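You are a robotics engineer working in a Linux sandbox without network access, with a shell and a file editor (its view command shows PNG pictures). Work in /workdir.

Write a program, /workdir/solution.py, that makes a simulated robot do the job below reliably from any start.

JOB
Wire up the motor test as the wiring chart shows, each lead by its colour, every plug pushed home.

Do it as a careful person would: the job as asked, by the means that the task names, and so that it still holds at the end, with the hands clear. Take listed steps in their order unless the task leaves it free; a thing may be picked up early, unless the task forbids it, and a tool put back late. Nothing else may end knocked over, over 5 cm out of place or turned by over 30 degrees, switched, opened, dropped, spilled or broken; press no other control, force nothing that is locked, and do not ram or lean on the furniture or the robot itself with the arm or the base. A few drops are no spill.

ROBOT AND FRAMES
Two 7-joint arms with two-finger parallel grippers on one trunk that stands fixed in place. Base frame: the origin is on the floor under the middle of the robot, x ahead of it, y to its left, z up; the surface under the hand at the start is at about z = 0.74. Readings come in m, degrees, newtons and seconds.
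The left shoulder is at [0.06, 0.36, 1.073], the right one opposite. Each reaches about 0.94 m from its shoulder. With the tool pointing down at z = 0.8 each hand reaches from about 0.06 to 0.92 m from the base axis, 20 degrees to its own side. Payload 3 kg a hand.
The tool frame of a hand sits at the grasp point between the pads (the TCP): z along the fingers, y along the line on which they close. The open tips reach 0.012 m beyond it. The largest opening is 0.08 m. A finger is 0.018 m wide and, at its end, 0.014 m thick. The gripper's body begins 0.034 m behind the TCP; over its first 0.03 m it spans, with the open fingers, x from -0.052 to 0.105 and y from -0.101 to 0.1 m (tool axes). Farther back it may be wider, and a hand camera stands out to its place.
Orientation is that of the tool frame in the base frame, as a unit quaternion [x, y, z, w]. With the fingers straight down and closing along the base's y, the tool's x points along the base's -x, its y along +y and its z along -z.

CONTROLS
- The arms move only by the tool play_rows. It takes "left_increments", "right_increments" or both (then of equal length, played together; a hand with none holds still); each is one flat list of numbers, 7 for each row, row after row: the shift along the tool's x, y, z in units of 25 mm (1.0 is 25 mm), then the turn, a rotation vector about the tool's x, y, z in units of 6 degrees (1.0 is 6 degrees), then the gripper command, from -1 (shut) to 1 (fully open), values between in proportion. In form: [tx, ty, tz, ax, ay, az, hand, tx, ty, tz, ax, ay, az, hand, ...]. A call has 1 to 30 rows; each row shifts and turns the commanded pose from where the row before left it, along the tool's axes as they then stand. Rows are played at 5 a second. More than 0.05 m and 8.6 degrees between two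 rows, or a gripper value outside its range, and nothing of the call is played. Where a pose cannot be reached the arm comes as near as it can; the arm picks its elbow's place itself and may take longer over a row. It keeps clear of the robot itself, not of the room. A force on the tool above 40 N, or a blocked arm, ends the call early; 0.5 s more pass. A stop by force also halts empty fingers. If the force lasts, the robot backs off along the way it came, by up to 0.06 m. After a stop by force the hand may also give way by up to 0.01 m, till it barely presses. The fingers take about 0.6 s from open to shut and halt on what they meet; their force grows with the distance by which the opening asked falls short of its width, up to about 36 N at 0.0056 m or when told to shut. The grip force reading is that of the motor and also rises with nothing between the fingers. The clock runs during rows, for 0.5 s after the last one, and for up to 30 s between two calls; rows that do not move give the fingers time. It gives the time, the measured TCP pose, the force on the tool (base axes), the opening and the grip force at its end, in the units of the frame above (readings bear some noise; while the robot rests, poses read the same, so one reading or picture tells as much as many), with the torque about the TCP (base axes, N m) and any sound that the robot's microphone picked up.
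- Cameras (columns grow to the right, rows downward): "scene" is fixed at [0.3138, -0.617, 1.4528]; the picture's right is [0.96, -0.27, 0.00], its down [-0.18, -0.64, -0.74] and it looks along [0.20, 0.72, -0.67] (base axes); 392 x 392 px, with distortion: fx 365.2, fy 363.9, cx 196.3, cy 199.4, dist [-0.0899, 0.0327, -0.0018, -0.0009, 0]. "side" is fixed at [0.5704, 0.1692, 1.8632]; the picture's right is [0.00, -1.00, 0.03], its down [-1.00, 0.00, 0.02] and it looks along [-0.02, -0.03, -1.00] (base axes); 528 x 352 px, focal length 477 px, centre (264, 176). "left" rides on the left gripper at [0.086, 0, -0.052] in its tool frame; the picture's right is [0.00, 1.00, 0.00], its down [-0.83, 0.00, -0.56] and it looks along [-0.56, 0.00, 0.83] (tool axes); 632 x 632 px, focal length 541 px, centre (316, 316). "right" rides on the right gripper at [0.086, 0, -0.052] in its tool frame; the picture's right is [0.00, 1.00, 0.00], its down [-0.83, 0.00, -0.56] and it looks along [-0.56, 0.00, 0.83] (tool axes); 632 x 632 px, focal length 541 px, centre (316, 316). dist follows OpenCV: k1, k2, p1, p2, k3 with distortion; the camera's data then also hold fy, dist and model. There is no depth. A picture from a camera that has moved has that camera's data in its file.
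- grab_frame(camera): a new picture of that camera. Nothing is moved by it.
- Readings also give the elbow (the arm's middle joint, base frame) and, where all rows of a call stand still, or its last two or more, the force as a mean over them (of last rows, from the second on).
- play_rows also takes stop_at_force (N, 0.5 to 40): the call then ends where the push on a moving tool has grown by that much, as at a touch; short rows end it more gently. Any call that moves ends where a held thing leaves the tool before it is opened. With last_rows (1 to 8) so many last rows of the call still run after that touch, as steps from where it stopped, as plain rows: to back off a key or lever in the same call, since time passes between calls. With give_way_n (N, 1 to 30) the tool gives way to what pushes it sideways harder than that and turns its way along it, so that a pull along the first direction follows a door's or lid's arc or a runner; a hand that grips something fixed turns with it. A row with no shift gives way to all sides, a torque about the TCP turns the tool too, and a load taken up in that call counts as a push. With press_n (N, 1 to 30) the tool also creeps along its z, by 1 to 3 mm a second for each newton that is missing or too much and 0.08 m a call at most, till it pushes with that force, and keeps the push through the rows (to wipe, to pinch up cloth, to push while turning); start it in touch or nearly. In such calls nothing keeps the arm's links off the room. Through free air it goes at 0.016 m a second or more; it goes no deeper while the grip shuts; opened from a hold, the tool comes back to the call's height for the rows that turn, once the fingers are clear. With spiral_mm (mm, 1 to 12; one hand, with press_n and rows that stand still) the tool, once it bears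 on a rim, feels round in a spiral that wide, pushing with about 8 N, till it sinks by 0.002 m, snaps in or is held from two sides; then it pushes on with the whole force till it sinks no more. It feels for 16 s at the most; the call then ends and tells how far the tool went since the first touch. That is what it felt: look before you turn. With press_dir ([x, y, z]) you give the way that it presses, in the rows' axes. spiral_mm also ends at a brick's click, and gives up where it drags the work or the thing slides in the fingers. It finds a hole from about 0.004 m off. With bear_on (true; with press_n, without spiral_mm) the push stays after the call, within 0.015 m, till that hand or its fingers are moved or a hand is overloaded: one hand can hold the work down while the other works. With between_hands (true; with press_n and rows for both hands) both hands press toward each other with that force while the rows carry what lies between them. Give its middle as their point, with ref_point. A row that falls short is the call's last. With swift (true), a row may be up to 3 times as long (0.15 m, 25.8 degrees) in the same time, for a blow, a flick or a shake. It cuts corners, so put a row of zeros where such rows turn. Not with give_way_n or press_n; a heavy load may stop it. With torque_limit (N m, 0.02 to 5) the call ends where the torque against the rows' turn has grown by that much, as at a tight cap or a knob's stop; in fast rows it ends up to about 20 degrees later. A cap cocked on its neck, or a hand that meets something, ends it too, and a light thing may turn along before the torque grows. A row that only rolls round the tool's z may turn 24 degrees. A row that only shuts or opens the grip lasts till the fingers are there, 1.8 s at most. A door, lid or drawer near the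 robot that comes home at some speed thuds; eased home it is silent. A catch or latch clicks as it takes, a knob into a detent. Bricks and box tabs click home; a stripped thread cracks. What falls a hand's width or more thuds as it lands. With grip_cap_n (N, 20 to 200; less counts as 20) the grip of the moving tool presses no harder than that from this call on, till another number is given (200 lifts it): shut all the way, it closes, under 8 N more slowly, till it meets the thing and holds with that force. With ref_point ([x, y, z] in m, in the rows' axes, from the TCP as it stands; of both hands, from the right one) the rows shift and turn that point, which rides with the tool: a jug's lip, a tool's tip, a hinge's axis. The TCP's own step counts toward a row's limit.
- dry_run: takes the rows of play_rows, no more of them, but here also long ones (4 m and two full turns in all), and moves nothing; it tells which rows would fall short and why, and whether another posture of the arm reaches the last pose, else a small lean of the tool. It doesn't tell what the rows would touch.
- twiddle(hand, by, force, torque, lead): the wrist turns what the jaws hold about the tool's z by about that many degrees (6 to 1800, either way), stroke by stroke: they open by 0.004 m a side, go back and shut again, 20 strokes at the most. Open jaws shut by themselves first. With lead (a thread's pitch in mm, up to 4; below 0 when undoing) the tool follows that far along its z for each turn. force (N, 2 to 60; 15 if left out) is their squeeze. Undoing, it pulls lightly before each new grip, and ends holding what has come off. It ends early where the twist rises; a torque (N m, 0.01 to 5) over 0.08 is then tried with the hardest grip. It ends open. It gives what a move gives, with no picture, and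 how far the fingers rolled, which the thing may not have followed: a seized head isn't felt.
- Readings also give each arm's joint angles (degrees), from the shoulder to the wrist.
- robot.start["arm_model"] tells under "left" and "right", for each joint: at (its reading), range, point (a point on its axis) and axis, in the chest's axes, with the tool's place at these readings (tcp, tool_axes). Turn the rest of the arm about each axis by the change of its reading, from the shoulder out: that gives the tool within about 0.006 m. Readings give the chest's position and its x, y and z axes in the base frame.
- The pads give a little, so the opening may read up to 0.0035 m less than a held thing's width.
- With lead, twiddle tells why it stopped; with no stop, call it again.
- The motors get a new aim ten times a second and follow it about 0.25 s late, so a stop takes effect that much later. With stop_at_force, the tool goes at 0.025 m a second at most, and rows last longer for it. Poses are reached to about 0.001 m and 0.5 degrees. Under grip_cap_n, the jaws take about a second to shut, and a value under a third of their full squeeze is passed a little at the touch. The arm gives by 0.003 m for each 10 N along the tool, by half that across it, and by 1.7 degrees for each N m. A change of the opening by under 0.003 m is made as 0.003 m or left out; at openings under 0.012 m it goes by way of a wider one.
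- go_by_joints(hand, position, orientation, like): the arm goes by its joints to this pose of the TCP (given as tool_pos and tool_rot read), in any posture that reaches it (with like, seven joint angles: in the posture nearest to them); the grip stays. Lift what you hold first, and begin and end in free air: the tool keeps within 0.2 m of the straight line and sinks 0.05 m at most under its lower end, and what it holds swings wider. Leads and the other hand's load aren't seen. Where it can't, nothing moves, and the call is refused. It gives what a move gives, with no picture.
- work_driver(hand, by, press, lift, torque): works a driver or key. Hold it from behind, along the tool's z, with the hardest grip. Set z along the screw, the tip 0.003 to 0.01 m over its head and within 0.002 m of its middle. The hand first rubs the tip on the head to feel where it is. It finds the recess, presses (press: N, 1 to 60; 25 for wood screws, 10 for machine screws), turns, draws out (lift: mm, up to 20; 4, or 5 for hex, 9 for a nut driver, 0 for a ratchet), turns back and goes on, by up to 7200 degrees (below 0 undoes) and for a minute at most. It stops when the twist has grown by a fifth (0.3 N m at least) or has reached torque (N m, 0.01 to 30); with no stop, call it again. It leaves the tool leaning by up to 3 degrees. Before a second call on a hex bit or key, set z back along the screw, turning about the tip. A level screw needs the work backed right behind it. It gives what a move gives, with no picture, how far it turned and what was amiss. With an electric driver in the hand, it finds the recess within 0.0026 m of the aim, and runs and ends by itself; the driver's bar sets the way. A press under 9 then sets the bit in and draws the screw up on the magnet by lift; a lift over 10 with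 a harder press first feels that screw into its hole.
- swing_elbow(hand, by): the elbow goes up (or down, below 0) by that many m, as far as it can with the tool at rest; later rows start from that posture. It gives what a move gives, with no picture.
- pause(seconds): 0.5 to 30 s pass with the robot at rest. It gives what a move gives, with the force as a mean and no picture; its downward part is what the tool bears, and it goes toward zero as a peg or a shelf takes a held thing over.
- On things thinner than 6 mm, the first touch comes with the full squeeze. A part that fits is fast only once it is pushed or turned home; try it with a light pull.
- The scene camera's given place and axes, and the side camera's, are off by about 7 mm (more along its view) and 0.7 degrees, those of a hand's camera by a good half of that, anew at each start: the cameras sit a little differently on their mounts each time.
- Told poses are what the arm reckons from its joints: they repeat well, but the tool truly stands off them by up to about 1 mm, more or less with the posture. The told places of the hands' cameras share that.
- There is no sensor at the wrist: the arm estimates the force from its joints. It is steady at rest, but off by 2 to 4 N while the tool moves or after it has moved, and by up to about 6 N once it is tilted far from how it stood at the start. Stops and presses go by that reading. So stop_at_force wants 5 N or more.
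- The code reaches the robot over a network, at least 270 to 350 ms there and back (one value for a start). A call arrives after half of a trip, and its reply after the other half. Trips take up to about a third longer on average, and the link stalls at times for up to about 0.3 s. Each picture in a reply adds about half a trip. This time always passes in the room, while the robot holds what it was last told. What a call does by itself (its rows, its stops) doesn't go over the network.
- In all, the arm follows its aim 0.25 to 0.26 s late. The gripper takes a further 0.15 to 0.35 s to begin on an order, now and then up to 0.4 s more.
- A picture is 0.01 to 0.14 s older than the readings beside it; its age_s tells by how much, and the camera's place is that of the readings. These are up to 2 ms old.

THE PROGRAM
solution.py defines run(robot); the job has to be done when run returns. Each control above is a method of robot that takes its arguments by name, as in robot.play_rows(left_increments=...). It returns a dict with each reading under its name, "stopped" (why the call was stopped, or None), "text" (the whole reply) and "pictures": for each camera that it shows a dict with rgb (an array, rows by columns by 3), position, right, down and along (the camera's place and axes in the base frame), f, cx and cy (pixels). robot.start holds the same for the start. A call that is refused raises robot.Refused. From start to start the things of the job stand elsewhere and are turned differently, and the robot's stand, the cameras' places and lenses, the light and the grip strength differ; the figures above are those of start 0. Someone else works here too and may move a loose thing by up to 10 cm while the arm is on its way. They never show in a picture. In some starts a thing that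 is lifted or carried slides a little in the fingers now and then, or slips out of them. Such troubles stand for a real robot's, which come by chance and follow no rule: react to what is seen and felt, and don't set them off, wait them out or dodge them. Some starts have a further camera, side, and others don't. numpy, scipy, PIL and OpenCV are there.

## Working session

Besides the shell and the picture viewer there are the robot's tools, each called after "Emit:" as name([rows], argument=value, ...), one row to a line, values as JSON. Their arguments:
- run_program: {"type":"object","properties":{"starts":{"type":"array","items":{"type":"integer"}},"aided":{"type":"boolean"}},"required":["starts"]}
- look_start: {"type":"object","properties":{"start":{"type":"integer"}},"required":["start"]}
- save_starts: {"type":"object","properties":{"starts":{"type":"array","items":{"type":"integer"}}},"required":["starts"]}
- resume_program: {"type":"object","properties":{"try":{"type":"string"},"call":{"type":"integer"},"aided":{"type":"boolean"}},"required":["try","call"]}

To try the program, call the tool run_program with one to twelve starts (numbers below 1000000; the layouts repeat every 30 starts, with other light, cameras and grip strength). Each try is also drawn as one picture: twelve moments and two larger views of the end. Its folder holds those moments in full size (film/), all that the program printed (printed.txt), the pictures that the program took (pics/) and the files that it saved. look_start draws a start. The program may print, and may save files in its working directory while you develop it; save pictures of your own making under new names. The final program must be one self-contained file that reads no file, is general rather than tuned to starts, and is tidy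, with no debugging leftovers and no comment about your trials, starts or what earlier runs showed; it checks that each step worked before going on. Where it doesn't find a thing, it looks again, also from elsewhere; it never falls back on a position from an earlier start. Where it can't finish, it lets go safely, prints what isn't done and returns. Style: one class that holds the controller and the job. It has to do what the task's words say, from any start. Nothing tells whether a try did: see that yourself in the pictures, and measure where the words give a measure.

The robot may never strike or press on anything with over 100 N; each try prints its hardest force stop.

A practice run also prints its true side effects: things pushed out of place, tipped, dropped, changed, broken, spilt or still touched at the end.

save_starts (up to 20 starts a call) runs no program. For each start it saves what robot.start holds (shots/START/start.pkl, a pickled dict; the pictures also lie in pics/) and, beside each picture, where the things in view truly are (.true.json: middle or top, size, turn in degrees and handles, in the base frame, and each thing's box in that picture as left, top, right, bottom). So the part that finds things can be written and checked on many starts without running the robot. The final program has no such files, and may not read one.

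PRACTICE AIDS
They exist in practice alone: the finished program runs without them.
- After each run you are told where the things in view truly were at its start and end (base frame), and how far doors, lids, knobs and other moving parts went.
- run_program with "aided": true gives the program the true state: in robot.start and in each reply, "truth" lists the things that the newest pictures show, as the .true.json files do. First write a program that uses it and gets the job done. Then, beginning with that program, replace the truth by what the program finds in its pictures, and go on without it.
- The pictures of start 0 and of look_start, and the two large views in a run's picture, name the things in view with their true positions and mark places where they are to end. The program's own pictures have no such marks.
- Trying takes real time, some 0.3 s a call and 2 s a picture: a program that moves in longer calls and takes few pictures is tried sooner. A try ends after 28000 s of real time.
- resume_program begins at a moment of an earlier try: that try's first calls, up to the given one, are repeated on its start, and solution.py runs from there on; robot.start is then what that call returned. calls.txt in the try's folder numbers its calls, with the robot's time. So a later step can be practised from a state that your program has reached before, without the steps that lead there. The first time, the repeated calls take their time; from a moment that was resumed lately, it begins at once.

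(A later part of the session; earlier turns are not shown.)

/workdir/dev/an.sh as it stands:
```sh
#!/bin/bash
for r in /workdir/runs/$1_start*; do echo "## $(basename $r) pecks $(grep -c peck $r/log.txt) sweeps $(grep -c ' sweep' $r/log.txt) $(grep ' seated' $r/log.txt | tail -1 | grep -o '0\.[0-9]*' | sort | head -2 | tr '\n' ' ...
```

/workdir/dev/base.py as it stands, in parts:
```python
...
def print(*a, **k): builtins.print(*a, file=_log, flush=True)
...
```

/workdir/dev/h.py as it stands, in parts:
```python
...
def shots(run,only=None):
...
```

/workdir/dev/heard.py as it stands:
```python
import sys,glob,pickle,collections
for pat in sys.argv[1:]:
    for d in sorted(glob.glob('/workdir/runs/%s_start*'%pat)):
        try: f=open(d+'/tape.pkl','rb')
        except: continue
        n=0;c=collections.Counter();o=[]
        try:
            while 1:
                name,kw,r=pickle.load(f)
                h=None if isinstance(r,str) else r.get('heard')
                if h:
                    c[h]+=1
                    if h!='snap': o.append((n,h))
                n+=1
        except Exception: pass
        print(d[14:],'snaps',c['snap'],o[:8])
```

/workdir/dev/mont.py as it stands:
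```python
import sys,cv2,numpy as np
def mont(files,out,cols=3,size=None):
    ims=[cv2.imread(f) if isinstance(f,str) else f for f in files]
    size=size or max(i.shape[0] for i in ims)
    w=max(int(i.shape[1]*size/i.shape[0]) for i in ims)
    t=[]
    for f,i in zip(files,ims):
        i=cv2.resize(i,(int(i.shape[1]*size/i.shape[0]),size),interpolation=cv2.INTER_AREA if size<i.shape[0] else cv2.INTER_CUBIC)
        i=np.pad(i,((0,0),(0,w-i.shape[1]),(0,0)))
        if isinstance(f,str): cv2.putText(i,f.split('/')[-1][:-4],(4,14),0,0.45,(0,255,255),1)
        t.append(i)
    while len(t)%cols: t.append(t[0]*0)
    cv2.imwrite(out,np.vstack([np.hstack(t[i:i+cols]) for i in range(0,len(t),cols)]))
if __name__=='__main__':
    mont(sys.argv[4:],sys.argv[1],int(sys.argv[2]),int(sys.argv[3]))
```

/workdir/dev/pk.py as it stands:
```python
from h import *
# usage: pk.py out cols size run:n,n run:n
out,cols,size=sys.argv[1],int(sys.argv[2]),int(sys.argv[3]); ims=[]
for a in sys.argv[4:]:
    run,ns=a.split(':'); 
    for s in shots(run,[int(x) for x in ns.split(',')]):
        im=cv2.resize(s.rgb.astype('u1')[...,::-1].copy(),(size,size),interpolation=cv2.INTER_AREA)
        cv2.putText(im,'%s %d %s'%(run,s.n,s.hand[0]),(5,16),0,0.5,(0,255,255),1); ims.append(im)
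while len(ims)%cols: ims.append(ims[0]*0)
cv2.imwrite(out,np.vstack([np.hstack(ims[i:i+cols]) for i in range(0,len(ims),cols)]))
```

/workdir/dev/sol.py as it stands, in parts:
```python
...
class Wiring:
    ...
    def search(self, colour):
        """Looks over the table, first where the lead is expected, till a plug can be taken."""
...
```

```bash
cd /workdir; dev/an.sh 041 130; python3 dev/heard.py 041 | cut -c1-200; grep -E " seated| home |=====" runs/041_start78/log.txt | cut -c1-330
```

```text
## 041_start62 pecks 26 sweeps 0 0.94 0.96 
 19   47 STOP stopped in row 8 (left hand): the force on the tool changed by as much as was asked; the commanded pose now lies on 
163  352 outward {'voltmeter'} 9 [ 0.5864 -0.1999  0.791 ] 0.85
## 041_start64 pecks 29 sweeps 0 0.91 0.96 
 21   53 outward {'stand'} 9 [0.6174 0.3371 0.773 ] 0.85
205  448 outward {'voltmeter', 'ammeter'} 9 [ 0.7601 -0.176   0.791 ] 0.85
## 041_start70 pecks 24 sweeps 0 0.92 0.94 
 23   59 outward {'voltmeter', 'stand'} 9 [ 0.6172 -0.1453  0.773 ] 0.85
196  427 press 26 False [0.5792 0.1305 0.7615] F [ 0.2 -1.7 24.8] w 0.0112
202  436 press 30 True [0.5781 0.1306 0.7558] F [-0.1  0.6 29.6] w 0.0115
## 041_start71 pecks 24 sweeps 0 0.9 0.92 
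426  908 grasp yellow right [ 0.7385 -0.3334  0.7645] [77.  0.  0.] TOW [ 0.6185 -0.3334  0.7525] cost 21.9 score 0.95 [ 0.5916 -0
432  924 SETBACK the yellow plug could not be lifted where it lay 
## 041_start75 pecks 25 sweeps 0 0.92 0.95 
 21   51 outward {'supply'} 9 [0.768  0.1892 0.811 ] 0.85
189  395 rise 0.60 SPRANG None
194  402 press 30 False [0.5915 0.0852 0.7626] F [-5.1 -2.7 31.7] w 0.0112
195  404 rise 0.40 SPRANG None
200  411 press 30 False [0.5915 0.0853 0.763 ] F [-3.4  0.2 31.2] w 0.0112
201  413 rise 0.40 SPRANG None
206  420 press 30 False [0.591  0.0852 0.7632] F [-0.3 -0.5 30.3] w 0.0112
207  422 rise 0.40 SPRANG None
207  422 home stand C False [2.4 0.4 9.4] tip_error 1.5
## 041_start76 pecks 28 sweeps 0 0.94 0.95 
 21   55 outward {'supply'} 9 [0.6848 0.1868 0.811 ] 0.85
 53  125 outward {'stand'} 9 [ 0.519  -0.1711  0.773 ] 0.85
234  508 press 26 False [0.4823 0.1069 0.7607] F [-2.  -3.1 26.9] w 0.0109
240  516 press 30 False [0.4822 0.1064 0.7609] F [-2.6 -4.8 30.6] w 0.0112
246  526 press 30 True [0.4826 0.1065 0.7608] F [-2.5 -8.7 32.6] w 0.0112
## 041_start77 pecks 25 sweeps 0 0.91 0.96 
169  357 outward {'voltmeter'} 9 [ 0.4714 -0.1722  0.791 ] 0.85
280  588 SETBACK an arm did not get where it was sent 
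## 041_start78 pecks 25 sweeps 1 0.47 0.94 
 21   51 outward {'supply', 'stand'} 9 [0.7206 0.2848 0.811 ] 0.85
129  293 HEARD pop, thud
151  345 STOP stopped in row 14 (right hand): the force on the tool changed by as much as was asked; the commanded pose now lies o
## 041_start79 pecks 24 sweeps 1 0.92 0.93 
142  298 SWING REFUSED left [0.5352 0.2997 0.9698] [-119.3006    0.       -0.0837] it found no way there; nothing moved
## 041_start80 pecks 26 sweeps 3 0.92 0.93 
114  252 STOP stopped in row 5 (right hand): the force on the tool changed by as much as was asked; the commanded pose now lies on
118  259 STOP stopped in row 5 (right hand): the force on the tool changed by as much as was asked; the commanded pose now lies on
122  266 STOP stopped in row 5 (right hand): the force on the tool changed by as much as was asked; the commanded pose now lies on
176  378 grasp black right [ 0.6386 -0.2115  0.7645] [-18.   0.   0.] TOW [ 0.6697 -0.0955  0.7525] cost 21.2 score 0.47 [ 0.6216 
183  393 SETBACK the black plug could not be lifted where it lay 
## 041_start81 pecks 27 sweeps 0 0.96 0.96 
 21   53 outward {'stand'} 9 [0.5553 0.2918 0.773 ] 0.85
 97  228 grasp green left [0.4043 0.1433 0.7645] [-213.    0.    0.] TOW [0.335  0.1033 0.7525] cost 17.5 score 0.83 [0.2881 0.133
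103  241 SETBACK the green plug could not be lifted where it lay 
149  338 outward {'voltmeter'} 9 [ 0.5812 -0.2069  0.791 ] 0.85
272  612 outward {'voltmeter'} 9 [ 0.5825 -0.2045  0.791 ] 0.85
425  940 SWING REFUSED right [ 0.6912 -0.0787  0.9682] [180.       0.       0.1177] it found no way there; nothing moved
## 041_start82 pecks 27 sweeps 0 0.95 0.96 
 21   52 outward {'stand'} 9 [0.5871 0.3868 0.773 ] 0.85
205  446 outward {'ammeter'} 9 [ 0.7282 -0.1178  0.791 ] 0.85
307  681 grasp blue left [0.4821 0.551  0.7561] [ 87.   0. -20.] SHOVE [0.5866 0.5463 0.7561] cost 19.9 score 0.85 [0.5422 0.552  
311  693 SETBACK the blue plug could not be lifted where it lay 
041_start62 snaps 12 []
041_start64 snaps 12 []
041_start70 snaps 12 []
041_start71 snaps 12 []
041_start75 snaps 12 []
041_start76 snaps 12 []
041_start77 snaps 12 []
041_start78 snaps 12 [(129, 'pop, thud')]
041_start79 snaps 12 []
041_start80 snaps 12 []
041_start81 snaps 12 []
041_start82 snaps 12 []
 15   32 seated {}
 15   32 ===== green ['stand D', 'voltmeter POS']
 61  138 seated {}
 61  138 ===== green ['stand D', 'voltmeter POS']
 94  221 home voltmeter POS True [ 0.8 -0.1 13.9] tip_error 1.9
 96  226 ===== green ['stand D']
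127  289 home stand D True [ 0.2 -0.3 13.5] tip_error 1.6
145  320 seated {'voltmeter POS': 0.96, 'stand D': 0.6}
145  320 ===== purple ['stand C', 'voltmeter NEG']
179  401 home voltmeter NEG True [ 1.   0.  15.1] tip_error 2.3
181  405 ===== purple ['stand C']
216  475 home stand C True [ 0.6 -0.2 13.1] tip_error 1.7
218  480 ===== black ['supply NEG', 'stand A']
251  553 home stand A True [ 0.   0.3 13.6] tip_error 1.7
253  558 ===== black ['supply NEG']
284  620 home supply NEG True [ 0.7  0.2 13.8] tip_error 1.6
286  624 ===== blue ['ammeter NEG', 'stand B']
327  703 home stand B True [-0.5 -0.6 13.3] tip_error 1.2
329  707 ===== blue ['ammeter NEG']
363  781 home ammeter NEG True [ 0.6 -0.3 13.7] tip_error 1.0
365  785 ===== red ['supply POS', 'switch IN']
397  851 home supply POS True [-0.2  0.2 14.2] tip_error 1.2
399  855 ===== red ['switch IN']
432  927 home switch IN True [ 0.5 -0.6 13.8] tip_error 1.0
434  931 ===== yellow ['switch OUT', 'ammeter POS']
468 1002 home ammeter POS True [ 0.1 -0.5 13.2] tip_error 1.2
470 1006 ===== yellow ['switch OUT']
503 1078 home switch OUT True [ 0.1  0.  14.1] tip_error 1.3
521 1109 seated {'voltmeter POS': 0.95, 'stand D': 0.47, 'voltmeter NEG': 0.98, 'stand C': 0.98, 'stand A': 0.99, 'supply NEG': 0.98, 'stand B': 0.94, 'ammeter NEG': 0.98, 'supply POS': 0.97, 'switch IN': 0.95, 'ammeter POS': 0.99, 'switch OUT': 0.99}
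```

```bash
cd /workdir; grep -n "insert stand C" runs/041_start75/log.txt; awk '/insert stand C/{f=1} f{print; c++} c>48{exit}' runs/041_start75/log.txt | cut -c1-170
```

```text
214:179  376 insert stand C right yaw 165.0
179  376 insert stand C right yaw 165.0
180  382    swing right [0.5886 0.0865 0.9681] [165.   0.  -0.] [  38   31    3   90   -2   59 -124] None
181  383    move right [0.5886 0.0865 0.8711] [165.   0.  -0.] err [-0.4  0.1  0.9] F [-0.6  0.3 -1.2] w 0.0112 q [  37   38    3   93   -2   49 -124]
182  383 held score 2.37 sides 0.54 face 0.58 front [ 0.2  0.9 21.9] slant 0.4 TRUE []
182  383 ring [-0.6 -0.7  0. ] 0.38
183  386    move right [0.588  0.0863 0.8214] [165.   0.  -0.] err [ 0.1 -0.7 -1.3] F [0.4 1.6 0.5] w 0.0112 q [  38   43    2   93   -2   44 -124]
184  386 held score 1.72 sides 0.53 face 0.65 front [-0.   0.8 20.6] slant 0.0 TRUE []
184  386    crossing 0.24
184  386 ring [-0.1  1.   0. ] 0.28
185  388    move right [0.588  0.0872 0.8091] [165.   0.  -0.] err [-0.1  0.1  0.2] F [-0.6 -0.2  1.5] w 0.0112 q [  38   45    2   92   -2   43 -124]
186  390 peck (0, 0) start [-0.2  0.1  3.2] end [-0.1 -0.3 -2.8] depth 2.8 F [-2.1 -0.1  6.9]
187  391 peck (0, 0) start [-0.2  0.1  3.2] end [ 0.  -0.1 -6.2] depth 6.2 F [-0.9 -1.8  4.9]
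188  393 press 26 True [0.5886 0.0859 0.7616] F [-3.3 -3.8 27.3] w 0.0112
189  395 rise 0.60 SPRANG None
190  397    fingers right 0.018 0.0182 0.1
191  397 held score 0.00 sides 0.17 face 0.79 front [ 2.7  0.6 18.4] slant 0.6 TRUE []
192  399    move right [0.5901 0.0855 0.7977] [165.   0.   0.] err [-0.5  0.6 -1.3] F [-0.8 -1.  -0.1] w 0.0182 q [  38   46    2   91   -2   43 -124]
193  400    fingers right 0 0.0112 34.8
194  402 press 30 False [0.5915 0.0852 0.7626] F [-5.1 -2.7 31.7] w 0.0112
195  404 rise 0.40 SPRANG None
196  406    fingers right 0.018 0.0182 0.0
197  406 held score 0.00 sides 0.17 face 0.71 front [ 1.   0.6 17.9] slant 1.0 TRUE []
198  408    move right [0.5903 0.0855 0.7978] [165.   0.   0.] err [-0.5 -1.4 -2.8] F [-1.3  0.6 -0.5] w 0.0182 q [  38   46    2   92   -3   42 -123]
199  409    fingers right 0 0.0112 34.9
200  411 press 30 False [0.5915 0.0853 0.763 ] F [-3.4  0.2 31.2] w 0.0112
201  413 rise 0.40 SPRANG None
202  415    fingers right 0.018 0.0182 0.0
203  415 held score 0.00 sides 0.50 face 0.64 front [ 0.1  0.3 18.4] slant 0.0 TRUE []
204  416    move right [0.5901 0.0855 0.7976] [165.   0.   0.] err [-1.3 -2.2 -4. ] F [-1.  -1.4 -0.2] w 0.0182 q [  37   46    3   92   -3   42 -123]
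205  418    fingers right 0 0.0112 34.7
206  420 press 30 False [0.591  0.0852 0.7632] F [-0.3 -0.5 30.3] w 0.0112
207  422 rise 0.40 SPRANG None
207  422 home stand C False [2.4 0.4 9.4] tip_error 1.5
208  424    fingers right 0.024 0.0243 0.1
209  426    move right [0.5899 0.0858 0.99  ] [165.   0.  -0.] err [-0.6 -1.9 -4. ] F [-1.4  1.1 -1.1] w 0.0243 q [  35   30    6   89   -4   62 -123]
209  426 ===== black ['supply NEG', 'stand A']
210  431    swing right [ 0.4714 -0.337   0.97  ] [-29.   0.   0.] [ -6 -15  10 151   3  44  30] None
211  432    move right [ 0.4714 -0.337   0.8552] [-29.   0.   0.] err [0.1 1.3 0.1] F [-1.6  0.2  0.1] w 0.0203 q [ -7   3  10 154  -1  23  33]
212  432 grasp black right [ 0.4729 -0.3388  0.755 ] [-29.   0.   0.]  [ 0.4729 -0.3388  0.755 ] cost 2.8 score 0.75 [ 0.4729 -0.3388  0.7458] 151 TRUE []
213  434    move right [ 0.4729 -0.3388  0.79  ] [-29.   0.   0.] err [ 0.7  0.8 -0. ] F [-0.5  0.6  0. ] w 0.0203 q [ -5  16   7 152  -7  12  37]
214  436    move right [ 0.4729 -0.3388  0.755 ] [-29.   0.   0.] err [-0.5 -0.9 -0.4] F [-1.  -0.1  1. ] w 0.0203 q [ -3  23   4 150 -12   7  40]
215  438    fingers right 0 0.0105 34.7
216  440    move right [ 0.4729 -0.3388  0.805 ] [-29.   0.   0.] err [ 0.1 -0.4  0.5] F [-0.6 -1.2 -2.2] w 0.0105 q [ -8  13   9 153  -7  15  37]
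217  442    move right [ 0.473  -0.3392  0.97  ] [-29.   0.   0.] err [ 0.5 -0.2  0. ] F [-1.4 -0.8 -1.9] w 0.0105 q [ -8 -14  11 151   4  44  28]
218  445    move right [ 0.4231 -0.3417  1.32  ] [-20.   0.   0.] err [-0.8  1.  -0.3] F [-0.9  0.6 -2.3] w 0.0105 q [ -8 -32   7 112   4  99  19]
218  445 spot [0.42  0.02  0.746] cost 0.0 room 0.143 apart 0.198 anchor 0.237 cramped 0.000
219  449    move right [ 0.3856 -0.0163  1.22  ] [-20.   0.   0.] err [-0.9  0.1 -0.4] F [-1.7  0.9  0.3] w 0.0105 q [  0 -21  39 114  13  84  55]
220  451    move right [ 0.55   -0.0755  1.0293] [-90.   0.  35.] err [ 0.2 -0.3 -0. ] F [-1.3  2.2 -0.4] w 0.0105 q [-10   2  34 128  46  45  82]
220  451    move left [0.55   0.1495 1.0875] [-90.   0. -75.] err [ 0.   0.8 -0.8] F [ 0.8 -1.  -0.5] w 0.0262 q [  12    0   -9  132   81   77 -130]
```

```bash
cd /workdir; awk '$1>=112 && $1<=132' runs/041_start78/log.txt | cut -c1-170; cd dev; python3 - <<'E'
from h import *
print([(s.n,s.hand[0]) for s in shots('041_start78',range(100,150))], [(s.n,s.hand[0]) for s in shots('041_start78',range(500,530))])
print([(s.n,s.hand[0]) for s in shots('041_start75',range(480,530))])
E
python3 pk.py ../v/a.png 3 520 041_start75:182,184,191,203 041_start78:121,123
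```

```text
112  259    move right [ 0.4401 -0.1461  1.0216] [-90.   0. 118.] err [ 0.4 -0.2  0.2] F [-0.7 -0.3 -3.6] w 0.0299 q [  4  18  -5 147  98 119  17]
113  259 held score 0.00 sides 1.00 face 1.00 front [-1.  -1.5 21.5] slant 0.2 TRUE []
114  261    fingers right 0 0.0113 22.6
115  263    fingers left 0.026 0.0255 0.0
116  264    move left [ 0.4391 -0.0516  1.0438] [-90.   0. -82.] err [-0.1 -0.2  0.1] F [-6.6 -3.5  0.7] w 0.0255 q [  31    0    2  140  111   63 -143]
117  268    move right [ 0.4406 -0.1461  1.0213] [-45.   0.   0.] err [0.3 0.6 0. ] F [-0.7  0.5 -1.7] w 0.0113 q [ 13 -16  16 143   5  52  71]
117  268    move left [0.42 0.48 1.1 ] [-90.   0.   0.] err [-0.6  0.4 -0.9] F [-0.9 -1.3 -0.9] w 0.0255 q [ -11  -31   -6  145   -4   66 -106]
117  268 insert stand D right yaw 195.0
118  275    swing right [ 0.5216 -0.0014  0.9686] [195.   0.  -0.] [  34   13    4  117   -1   50 -157] None
119  276    move right [ 0.5216 -0.0014  0.8716] [195.   0.  -0.] err [-0.5 -0.   0.3] F [-0.7  2.  -1.3] w 0.0113 q [  36   22    2  120   -1   37 -156]
120  276 held score 3.88 sides 0.87 face 1.00 front [-1.7 -0.2 22.1] slant 0.3 TRUE []
120  276 ring [-4.1  6.5  0. ] 0.38
121  279    move right [0.5179 0.0066 0.8211] [195.   0.  -0.] err [ 0.4 -0.3  0.3] F [-1.4  1.4 -2.4] w 0.0113 q [  36   29    2  119   -2   33 -156]
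122  279 held score 3.16 sides 0.71 face 1.00 front [-1.8 -0.4 22.1] slant 0.3 TRUE []
122  279    crossing 0.00
122  279 ring [0.  0.5 0. ] 0.33
123  282    move right [0.518  0.0068 0.8102] [195.   0.  -0.] err [-0.3  0.4 -0.4] F [ 0.2  1.  -1.5] w 0.0113 q [  36   30    2  118   -2   32 -155]
124  283 peck (0, 0) start [-0.4  0.4  2.6] end [ 0.1 -0.  -3.1] depth 3.1 F [-2.   0.1  3.6]
125  285 peck (0, 0) start [-0.4  0.4  2.6] end [ 0.1 -0.1 -6.3] depth 6.3 F [-1.8 -0.4  3.7]
126  287 press 26 True [0.5179 0.0076 0.7599] F [-4.  -1.7 26.8] w 0.0113
127  289 rise 0.00  None
127  289 home stand D True [ 0.2 -0.3 13.5] tip_error 1.6
128  291    fingers right 0.024 0.0244 0.1
129  293 HEARD pop, thud
129  293    move right [0.5183 0.007  0.99  ] [195.  -0.   0.] err [ 0.1 -0.7 -1.9] F [-1.5  0.9 -1.5] w 0.0244 q [  33   12    6  116   -1   53 -155]
130  296    swing left [0.42 0.48 1.1 ] [0. 0. 0.] [-19 -31   0 145   0  66 -19] None
131  300    swing right [ 0.42 -0.48  1.1 ] [0. 0. 0.] [-18 -32   0 145   0  66 -19] None
132  303    move left [0.5746 0.47   1.1541] [ 0.  0. 22.] err [-0.  -0.5 -1.1] F [-0.9 -1.7 -1.1] w 0.0435 q [-16   8   6  93  -5 100 -10]
132  303    move right [ 0.5746 -0.36    1.1541] [ 0.  0. 22.] err [ 1.2 -1.6 -1.1] F [-0.6  1.  -2.3] w 0.0444 q [-11   7  11  95  -1 100   1]
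[(101, 'r'), (108, 'r'), (113, 'r'), (120, 'r'), (122, 'r'), (133, 'l'), (134, 'r'), (136, 'l'), (137, 'r'), (139, 'l'), (140, 'r'), (144, 'l'), (145, 'r'), (149, 'r')] [(509, 'l'), (510, 'r'), (512, 'l'), (513, 'r'), (515, 'l'), (516, 'r'), (520, 'l'), (521, 'r')]
[(481, 'r'), (492, 'l'), (493, 'r'), (495, 'l'), (496, 'r'), (498, 'l'), (499, 'r'), (503, 'l'), (504, 'r')]
```

View /workdir/v/a.png

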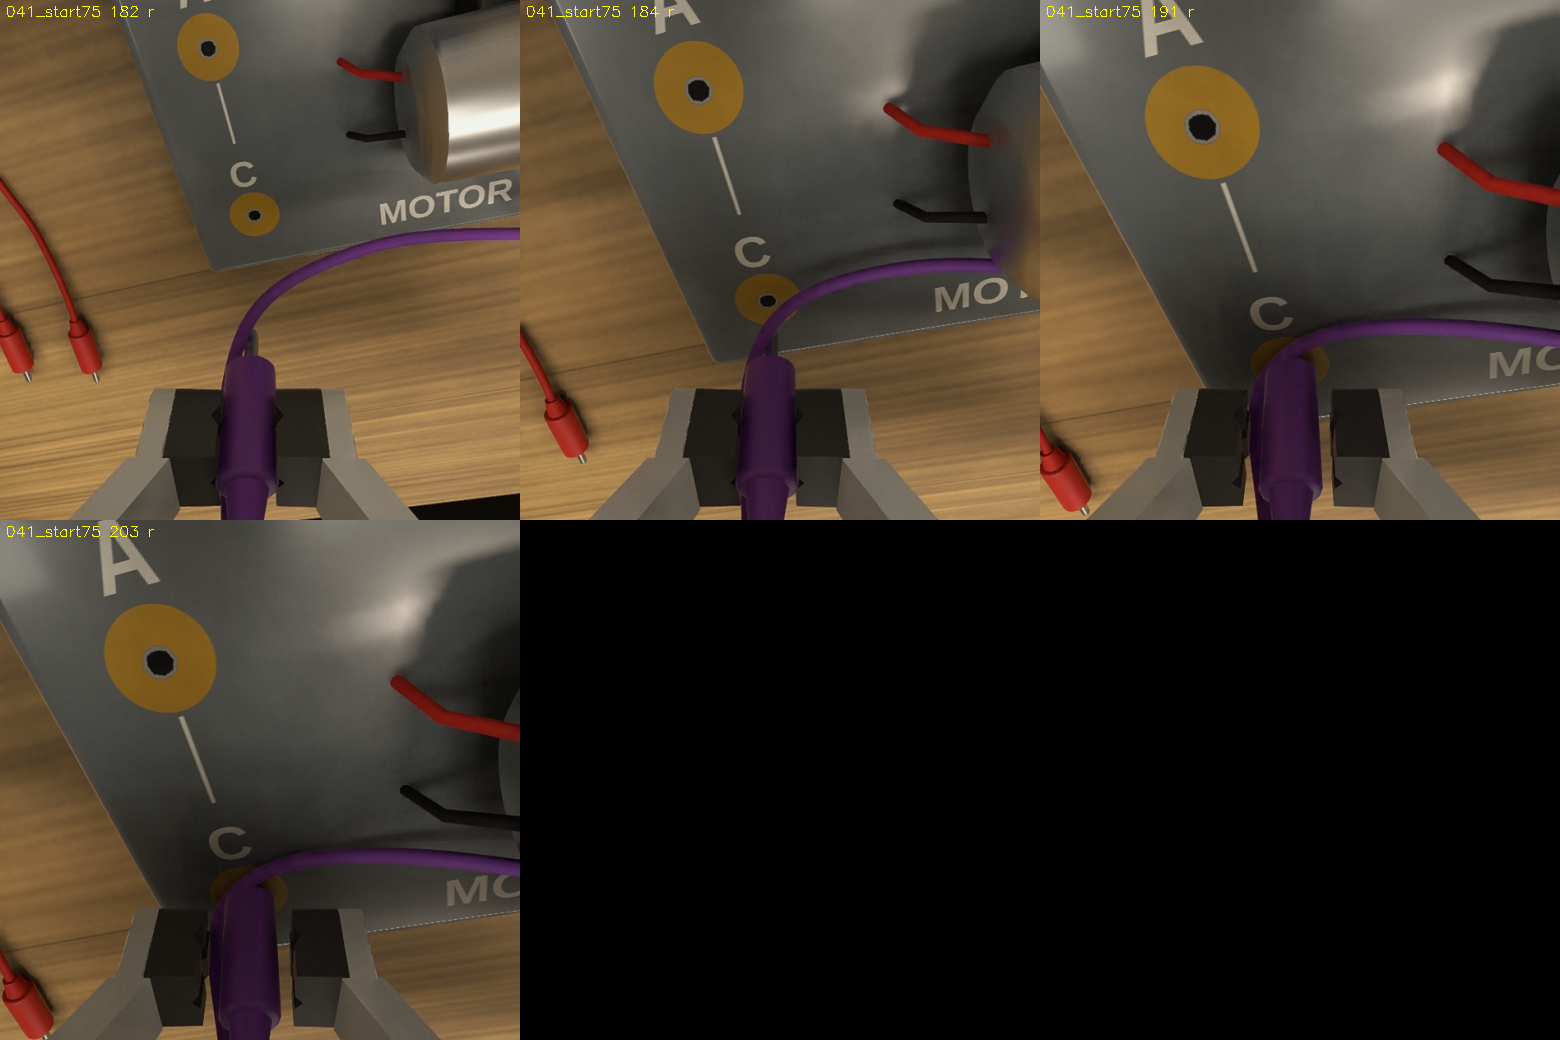

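```bash
cd /workdir/dev; python3 pk.py ../v/a.png 3 520 041_start78:120,122,137,140,145,513; cat > wind.py <<'E'
import re,glob,collections,os
C=collections.defaultdict(lambda:[0,[]])
for path in sorted(glob.glob('/workdir/runs/0[234]*_start*')):
    run=os.path.basename(path)
    if not os.path.exists(path+'/log.txt') or int(run[:3])<24 or run[:3] in('039','040'): continue
    key=None
    for l in open(path+'/log.txt'):
        m=re.search(r"===== (\w+) \[(.*)\]",l)
        if m: col,second=m[1],',' not in m[2]; key=None
        m=re.search(r'insert (\w+ \w+) (\w+) yaw ([-\d.]+)',l)
        if m:
            key=(col,'2nd' if second else '1st',m[1],m[2]); C[key][0]+=1; C[key].append(float(m[3]))
        if key and re.search('SPRANG|HEARD|press 26 False|SLID| sweep',l): C[key][1].append(re.search('SPRANG|HEARD|False|SLID|sweep',l)[0][:2]+run.replace('_start','/'))
import numpy as np
for k in sorted(C):
    ev=collections.Counter(e[:2] for e in set(C[k][1]))
    print(*k,C[k][0],np.percentile(C[k][2:],[0,50,100]).round(),dict(ev),[e for e in sorted(set(C[k][1])) if e[:2] in('SP','HE')])
E
python3 wind.py
```

```text
black 1st stand A left 45 [-165. -154.   78.] {'sw': 4, 'SL': 1, 'SP': 2, 'Fa': 1} ['SP033/20', 'SP038/6']
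black 1st stand A right 17 [115. 120. 200.] {'Fa': 2} []
black 2nd supply NEG left 61 [-182. -180. -177.] {'sw': 3, 'Fa': 2, 'SL': 2} []
blue 1st stand B left 50 [-115. -105.   70.] {'sw': 5, 'Fa': 1, 'SP': 1} ['SP024/14']
blue 1st stand B right 7 [-55. 139. 145.] {'SL': 1} []
blue 2nd ammeter NEG left 19 [-180. -180. -180.] {'SL': 1} []
blue 2nd ammeter NEG right 32 [177. 180. 181.] {} []
green 1st stand D left 51 [-170. -165. -155.] {} []
green 1st voltmeter POS right 6 [179. 180. 180.] {'Fa': 1, 'sw': 1} []
green 2nd stand D right 6 [195. 195. 200.] {'HE': 1} ['HE041/78']
green 2nd voltmeter POS left 36 [-185. -180. -180.] {} []
green 2nd voltmeter POS right 14 [177. 180. 181.] {} []
purple 1st stand C left 1 [-111. -111. -111.] {} []
purple 1st voltmeter NEG right 57 [177. 180. 200.] {'sw': 8} []
purple 2nd stand C left 27 [-198. -185. -111.] {} []
purple 2nd stand C right 30 [155. 165. 170.] {'Fa': 4, 'SP': 2} ['SP025/14', 'SP041/75']
purple 2nd voltmeter NEG left 1 [-180. -180. -180.] {} []
red 1st supply POS left 51 [-182. -180. -177.] {'Fa': 2} []
red 2nd switch IN left 46 [-200. -189. -140.] {'Fa': 2} []
red 2nd switch IN right 4 [154. 162. 175.] {} []
yellow 1st ammeter POS right 48 [178. 180. 183.] {'Fa': 4} []
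yellow 1st switch OUT left 3 [-178. -178. -178.] {} []
yellow 2nd ammeter POS right 3 [180. 180. 180.] {'Fa': 1} []
yellow 2nd switch OUT left 4 [-180. -178. -177.] {} []
yellow 2nd switch OUT right 43 [178. 180. 182.] {'Fa': 2} []
```

View /workdir/v/a.png

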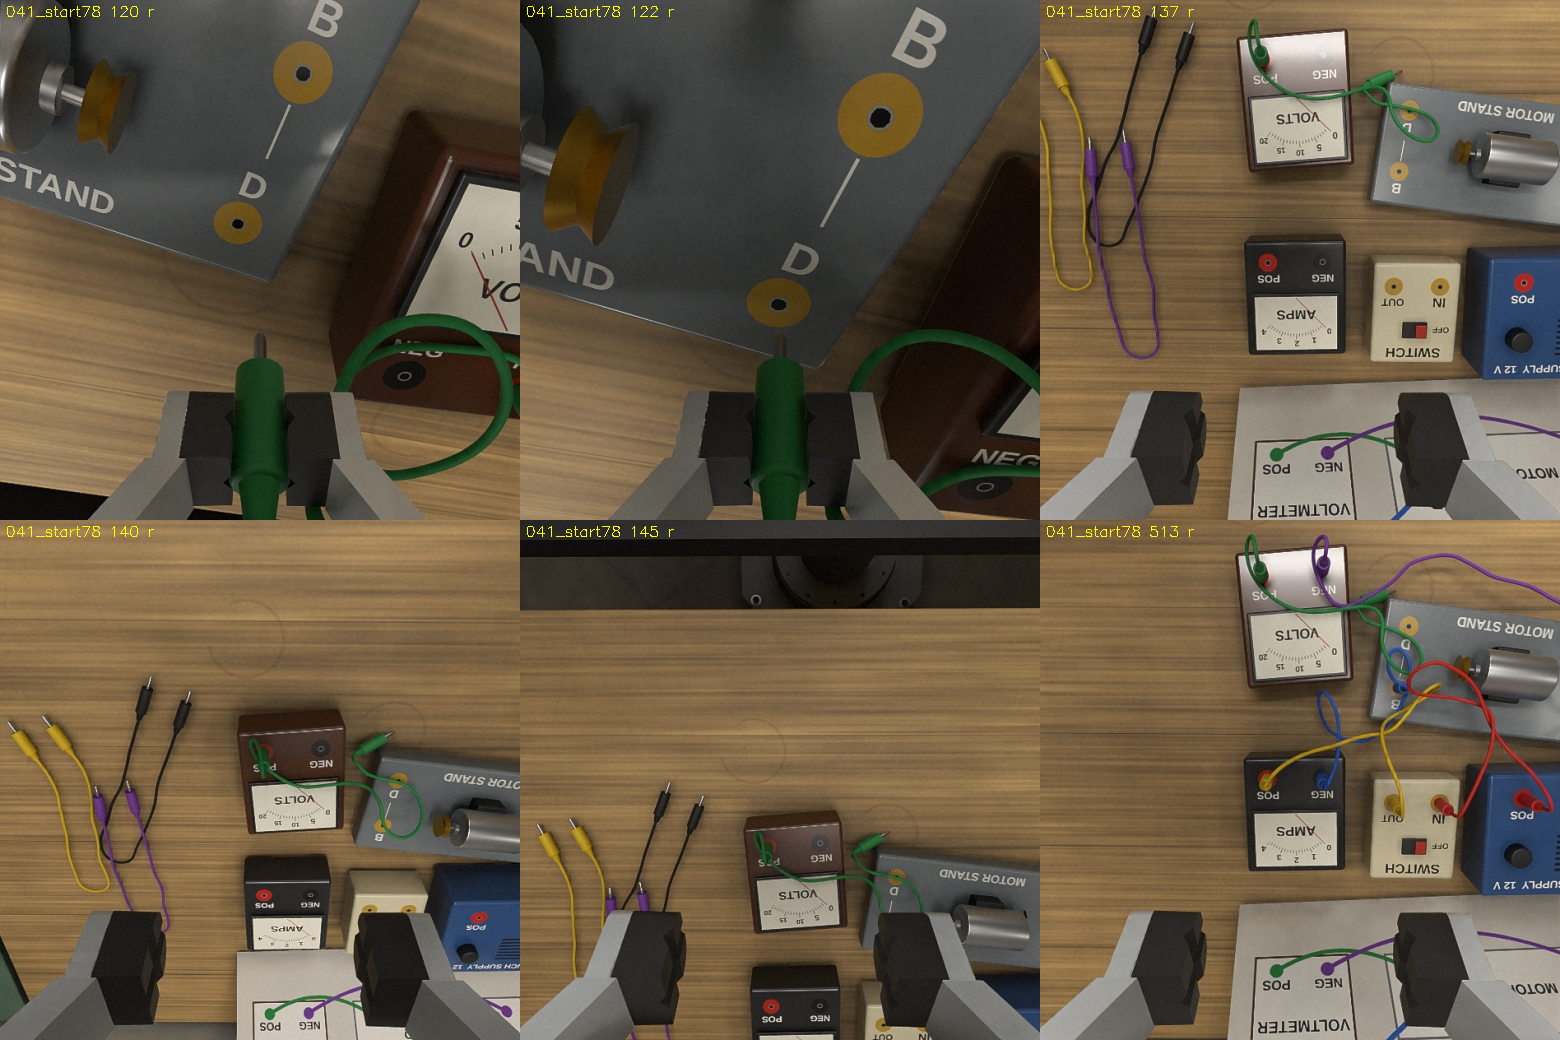

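```bash
cd /workdir && wc -l src/*.py && cat src/a_head.py
```

```text
   172 src/a_head.py
   198 src/b_motion.py
   518 src/c_vision.py
   894 src/d_job.py
    45 src/z_dev.py
  1827 total
"""Wires up the motor test as its wiring chart shows.

The hand cameras find the boxes, the leads and the chart. Each plug is picked off the table across
its barrel, turned in the air till it points along the fingers (the other hand holds its pin
meanwhile), aimed at its socket by sight and touch, and pressed home.

Lengths are in metres, angles in degrees. A hand's attitude is (yaw, roll, tilt) from "fingers down,
camera toward the robot". A plug is placed by the middle of its barrel's front face and by its axis,
which points to the tip of the pin.
"""
from itertools import combinations, product
from types import SimpleNamespace as Thing

import cv2
import numpy as np
from scipy.optimize import least_squares, minimize
from scipy.spatial import cKDTree
from scipy.spatial.transform import Rotation

SIDE = {"left": 1, "right": -1}
OTHER = {"left": "right", "right": "left"}
UP = np.array([0.0, 0.0, 1.0])
DOWN = np.diag([-1.0, 1.0, -1.0])
CAMERA_PLACE = np.array([0.0864, 0.0, -0.052])
CAMERA_AXIS = np.array([-0.5627, 0.0, 0.8267])
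TABLE = 0.74
WORKTOP = (0.2, 0.88, -0.7, 0.75)
RADIUS, BARREL, PIN = 0.006, 0.028, 0.014
LYING = TABLE + RADIUS
BITE = 0.0092           # how far beyond the TCP a barrel is taken from the table
PROUD = 0.021           # how far beyond the TCP a barrel's face stands for plugging
HANG = 0.47             # from the TCP down to the tip of a lead's other plug
REACH = 0.785           # from the shoulder, with the fingers down
WRIST = 0.21            # from the wrist to the TCP
TURNING_HEIGHT = 1.03
MOVING_COST = 14        # of moving a plug before it is lifted; an easy grasp costs about 1

# Spots on a plug's outline: how far ahead of the barrel's face, the radius there, the angle round
# the axis, and the way that the edge faces (0 sideways, 1 ahead, -1 back).
OUTLINE = {
    "sides": [(-length, RADIUS, side * 90, 0) for side in (-1, 1) for length in np.linspace(0.001, 0.026, 12)],
    "face": [(0, RADIUS, side * angle, 1) for side in (-1, 1) for angle in range(24, 70, 7)],
    "back": [(-BARREL, 0.0058, side * angle, -1) for side in (-1, 1) for angle in (44, 52, 60, 68)],
    "pin": [(length, min(0.00183, 0.001 + 0.3 * (PIN - length)), side * 90, 0)
            for side in (-1, 1) for length in np.linspace(0.0005, 0.0135, 14)],
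    "tip": [(PIN, 0.0009, angle, 1) for angle in (-45, -20, 1, 20, 45)]}
SPOTS = np.concatenate(list(OUTLINE.values()))
PARTS = np.array([part for part, spots in OUTLINE.items() for _ in spots])
ON_PIN = SPOTS[:, 0] > 0

# Colours as chroma, (r - g, g - b) / (r + g + b), once the table is balanced to WOOD_RGB.
WOOD_RGB = np.array([1.25, 1.0, 0.675])
WOOD = np.array([0.082, 0.108])
LEADS = {"black": (0.02, 0.03), "red": (0.47, 0.045), "yellow": (0.105, 0.295),
         "blue": (-0.125, -0.215), "green": (-0.29, 0.245), "purple": (0.17, -0.21)}
# Paints of the boxes: chroma, and brightness as a share of the table's.
PAINTS = {"blue": (-0.13, -0.22, 0.6), "cream": (0.02, 0.07, 1.6), "black": (0.02, 0.03, 0.3),
          "brown": (0.17, 0.05, 0.5), "grey": (-0.015, 0.0, 0.95), "white": (0.015, 0.04, 1.7),
          "red": (0.47, 0.02, 0.8), "brass": (0.11, 0.24, 1.1), "wood": (*WOOD, 0.9)}
# Boxes in their own axes, x away from the reader. Areas are (x0, x1, y0, y1).
METER = dict(top=0.791, body=(-0.022, 0.1, -0.051, 0.051), humps=[],
             marks=[("white", (0.037, 0.097, -0.043, 0.043))],
             sockets={"NEG": (0, 0.028, "black"), "POS": (0, -0.028, "red")})
BOXES = {
    "supply": dict(top=0.811, paint="blue", body=(-0.025, 0.101, -0.069, 0.069),
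                   humps=[(0.827, (0.045, 0.073, -0.052, -0.024))],
                   marks=[("black", (0.047, 0.071, -0.049, -0.027))],
                   sockets={"NEG": (0, 0.035, "black"), "POS": (0, -0.035, "red")}),
    "switch": dict(top=0.791, paint="cream", body=(-0.025, 0.082, -0.044, 0.044),
                   humps=[(0.805, (0.036, 0.06, -0.016, 0.016))],
                   marks=[("black", (0.039, 0.057, -0.013, 0.013)),
                          ("red", (0.042, 0.057, -0.001, 0.01))],
                   sockets={"IN": (0, 0.024, "brass"), "OUT": (0, -0.024, "brass")}),
    "ammeter": dict(METER, paint="black"),
    "voltmeter": dict(METER, paint="brown"),
    "stand": dict(top=0.773, paint="grey", body=(-0.054, 0.064, -0.121, 0.121), marks=[],
                  humps=[(0.825, (-0.02, 0.031, -0.06, 0.045))],
                  sockets={"A": (0.03, 0.095, "brass"), "B": (0.03, -0.095, "brass"),
                           "C": (-0.03, 0.095, "brass"), "D": (-0.03, -0.095, "brass")}),
}
GROUNDS = sorted({TABLE, *(box["top"] for box in BOXES.values())})
BACK_ROW = ["supply NEG", "supply POS", "switch IN", "switch OUT", "ammeter NEG", "ammeter POS"]


class Setback(Exception):
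    """A step did not work."""


class Slid(Setback):
    """A held plug is not where it was thought to be."""


# A picture that shows nothing of use can also upset the arithmetic.
TROUBLES = (Setback, ValueError, LookupError, cv2.error)


def unit(vector):
    return vector / (np.linalg.norm(vector, axis=-1, keepdims=True) + 1e-12)


def span(a, b):
    """Distance between two places as seen from above."""
    return float(np.hypot(a[0] - b[0], a[1] - b[1]))


def heading(angle):
    return np.array([np.cos(np.radians(angle)), np.sin(np.radians(angle)), 0.0])


def bearing(vector):
    return float(np.degrees(np.arctan2(vector[1], vector[0])))


def wrap(angle):
    return (angle + 180) % 360 - 180


def turned(yaw, roll=0.0, tilt=0.0):
    return Rotation.from_euler("ZXY", [yaw, roll, tilt], degrees=True).as_matrix()


def tool_axes(attitude):
    return turned(*attitude) @ DOWN


def goal(place, attitude, opening=None, step=0.045):
    return Thing(place=np.array(place, float), attitude=np.array(attitude, float),
                 opening=opening, step=step)


def lattice(xs, ys, z=0.0):
    x, y = np.meshgrid(xs, ys, indexing="ij")
    return np.stack([x, y, np.full(x.shape, z)], -1)


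def within(points, area):
    x, y = points[..., 0], points[..., 1]
    return (x > area[0]) & (x < area[1]) & (y > area[2]) & (y < area[3])


def pixels(view, points):
    local = (points - view.place) @ view.axes
    return local[..., :2] / np.maximum(local[..., 2:], 1e-3) * view.focal + view.centre


def on_plane(view, pixel, point, normal=UP):
    ray = view.axes @ np.append((np.asarray(pixel) - view.centre) / view.focal, 1.0)
    return view.place + ray * ((point - view.place) @ normal) / (ray @ normal)


def sample(image, where):
    """The image's values at pixel places of any shape; zero outside."""
    flat = np.asarray(where, "f4").reshape(-1, 2)
    padded = np.pad(flat, ((0, -len(flat) % 1024), (0, 0))).reshape(-1, 1024, 2)
    values = cv2.remap(image, padded, None, cv2.INTER_LINEAR)
    return values.reshape((-1,) + image.shape[2:])[:len(flat)].reshape(
        np.shape(where)[:-1] + image.shape[2:])


def blur(image, sigma):
    return cv2.GaussianBlur(np.asarray(image, "f4"), (0, 0), sigma)


def peaks(score, count, apart):
    """Indices of the highest separate maxima."""
    score = score.copy()
    for _ in range(count):
        i, j = np.unravel_index(score.argmax(), score.shape)
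        yield i, j
        score[max(i - apart, 0):i + apart, max(j - apart, 0):j + apart] = -np.inf
```

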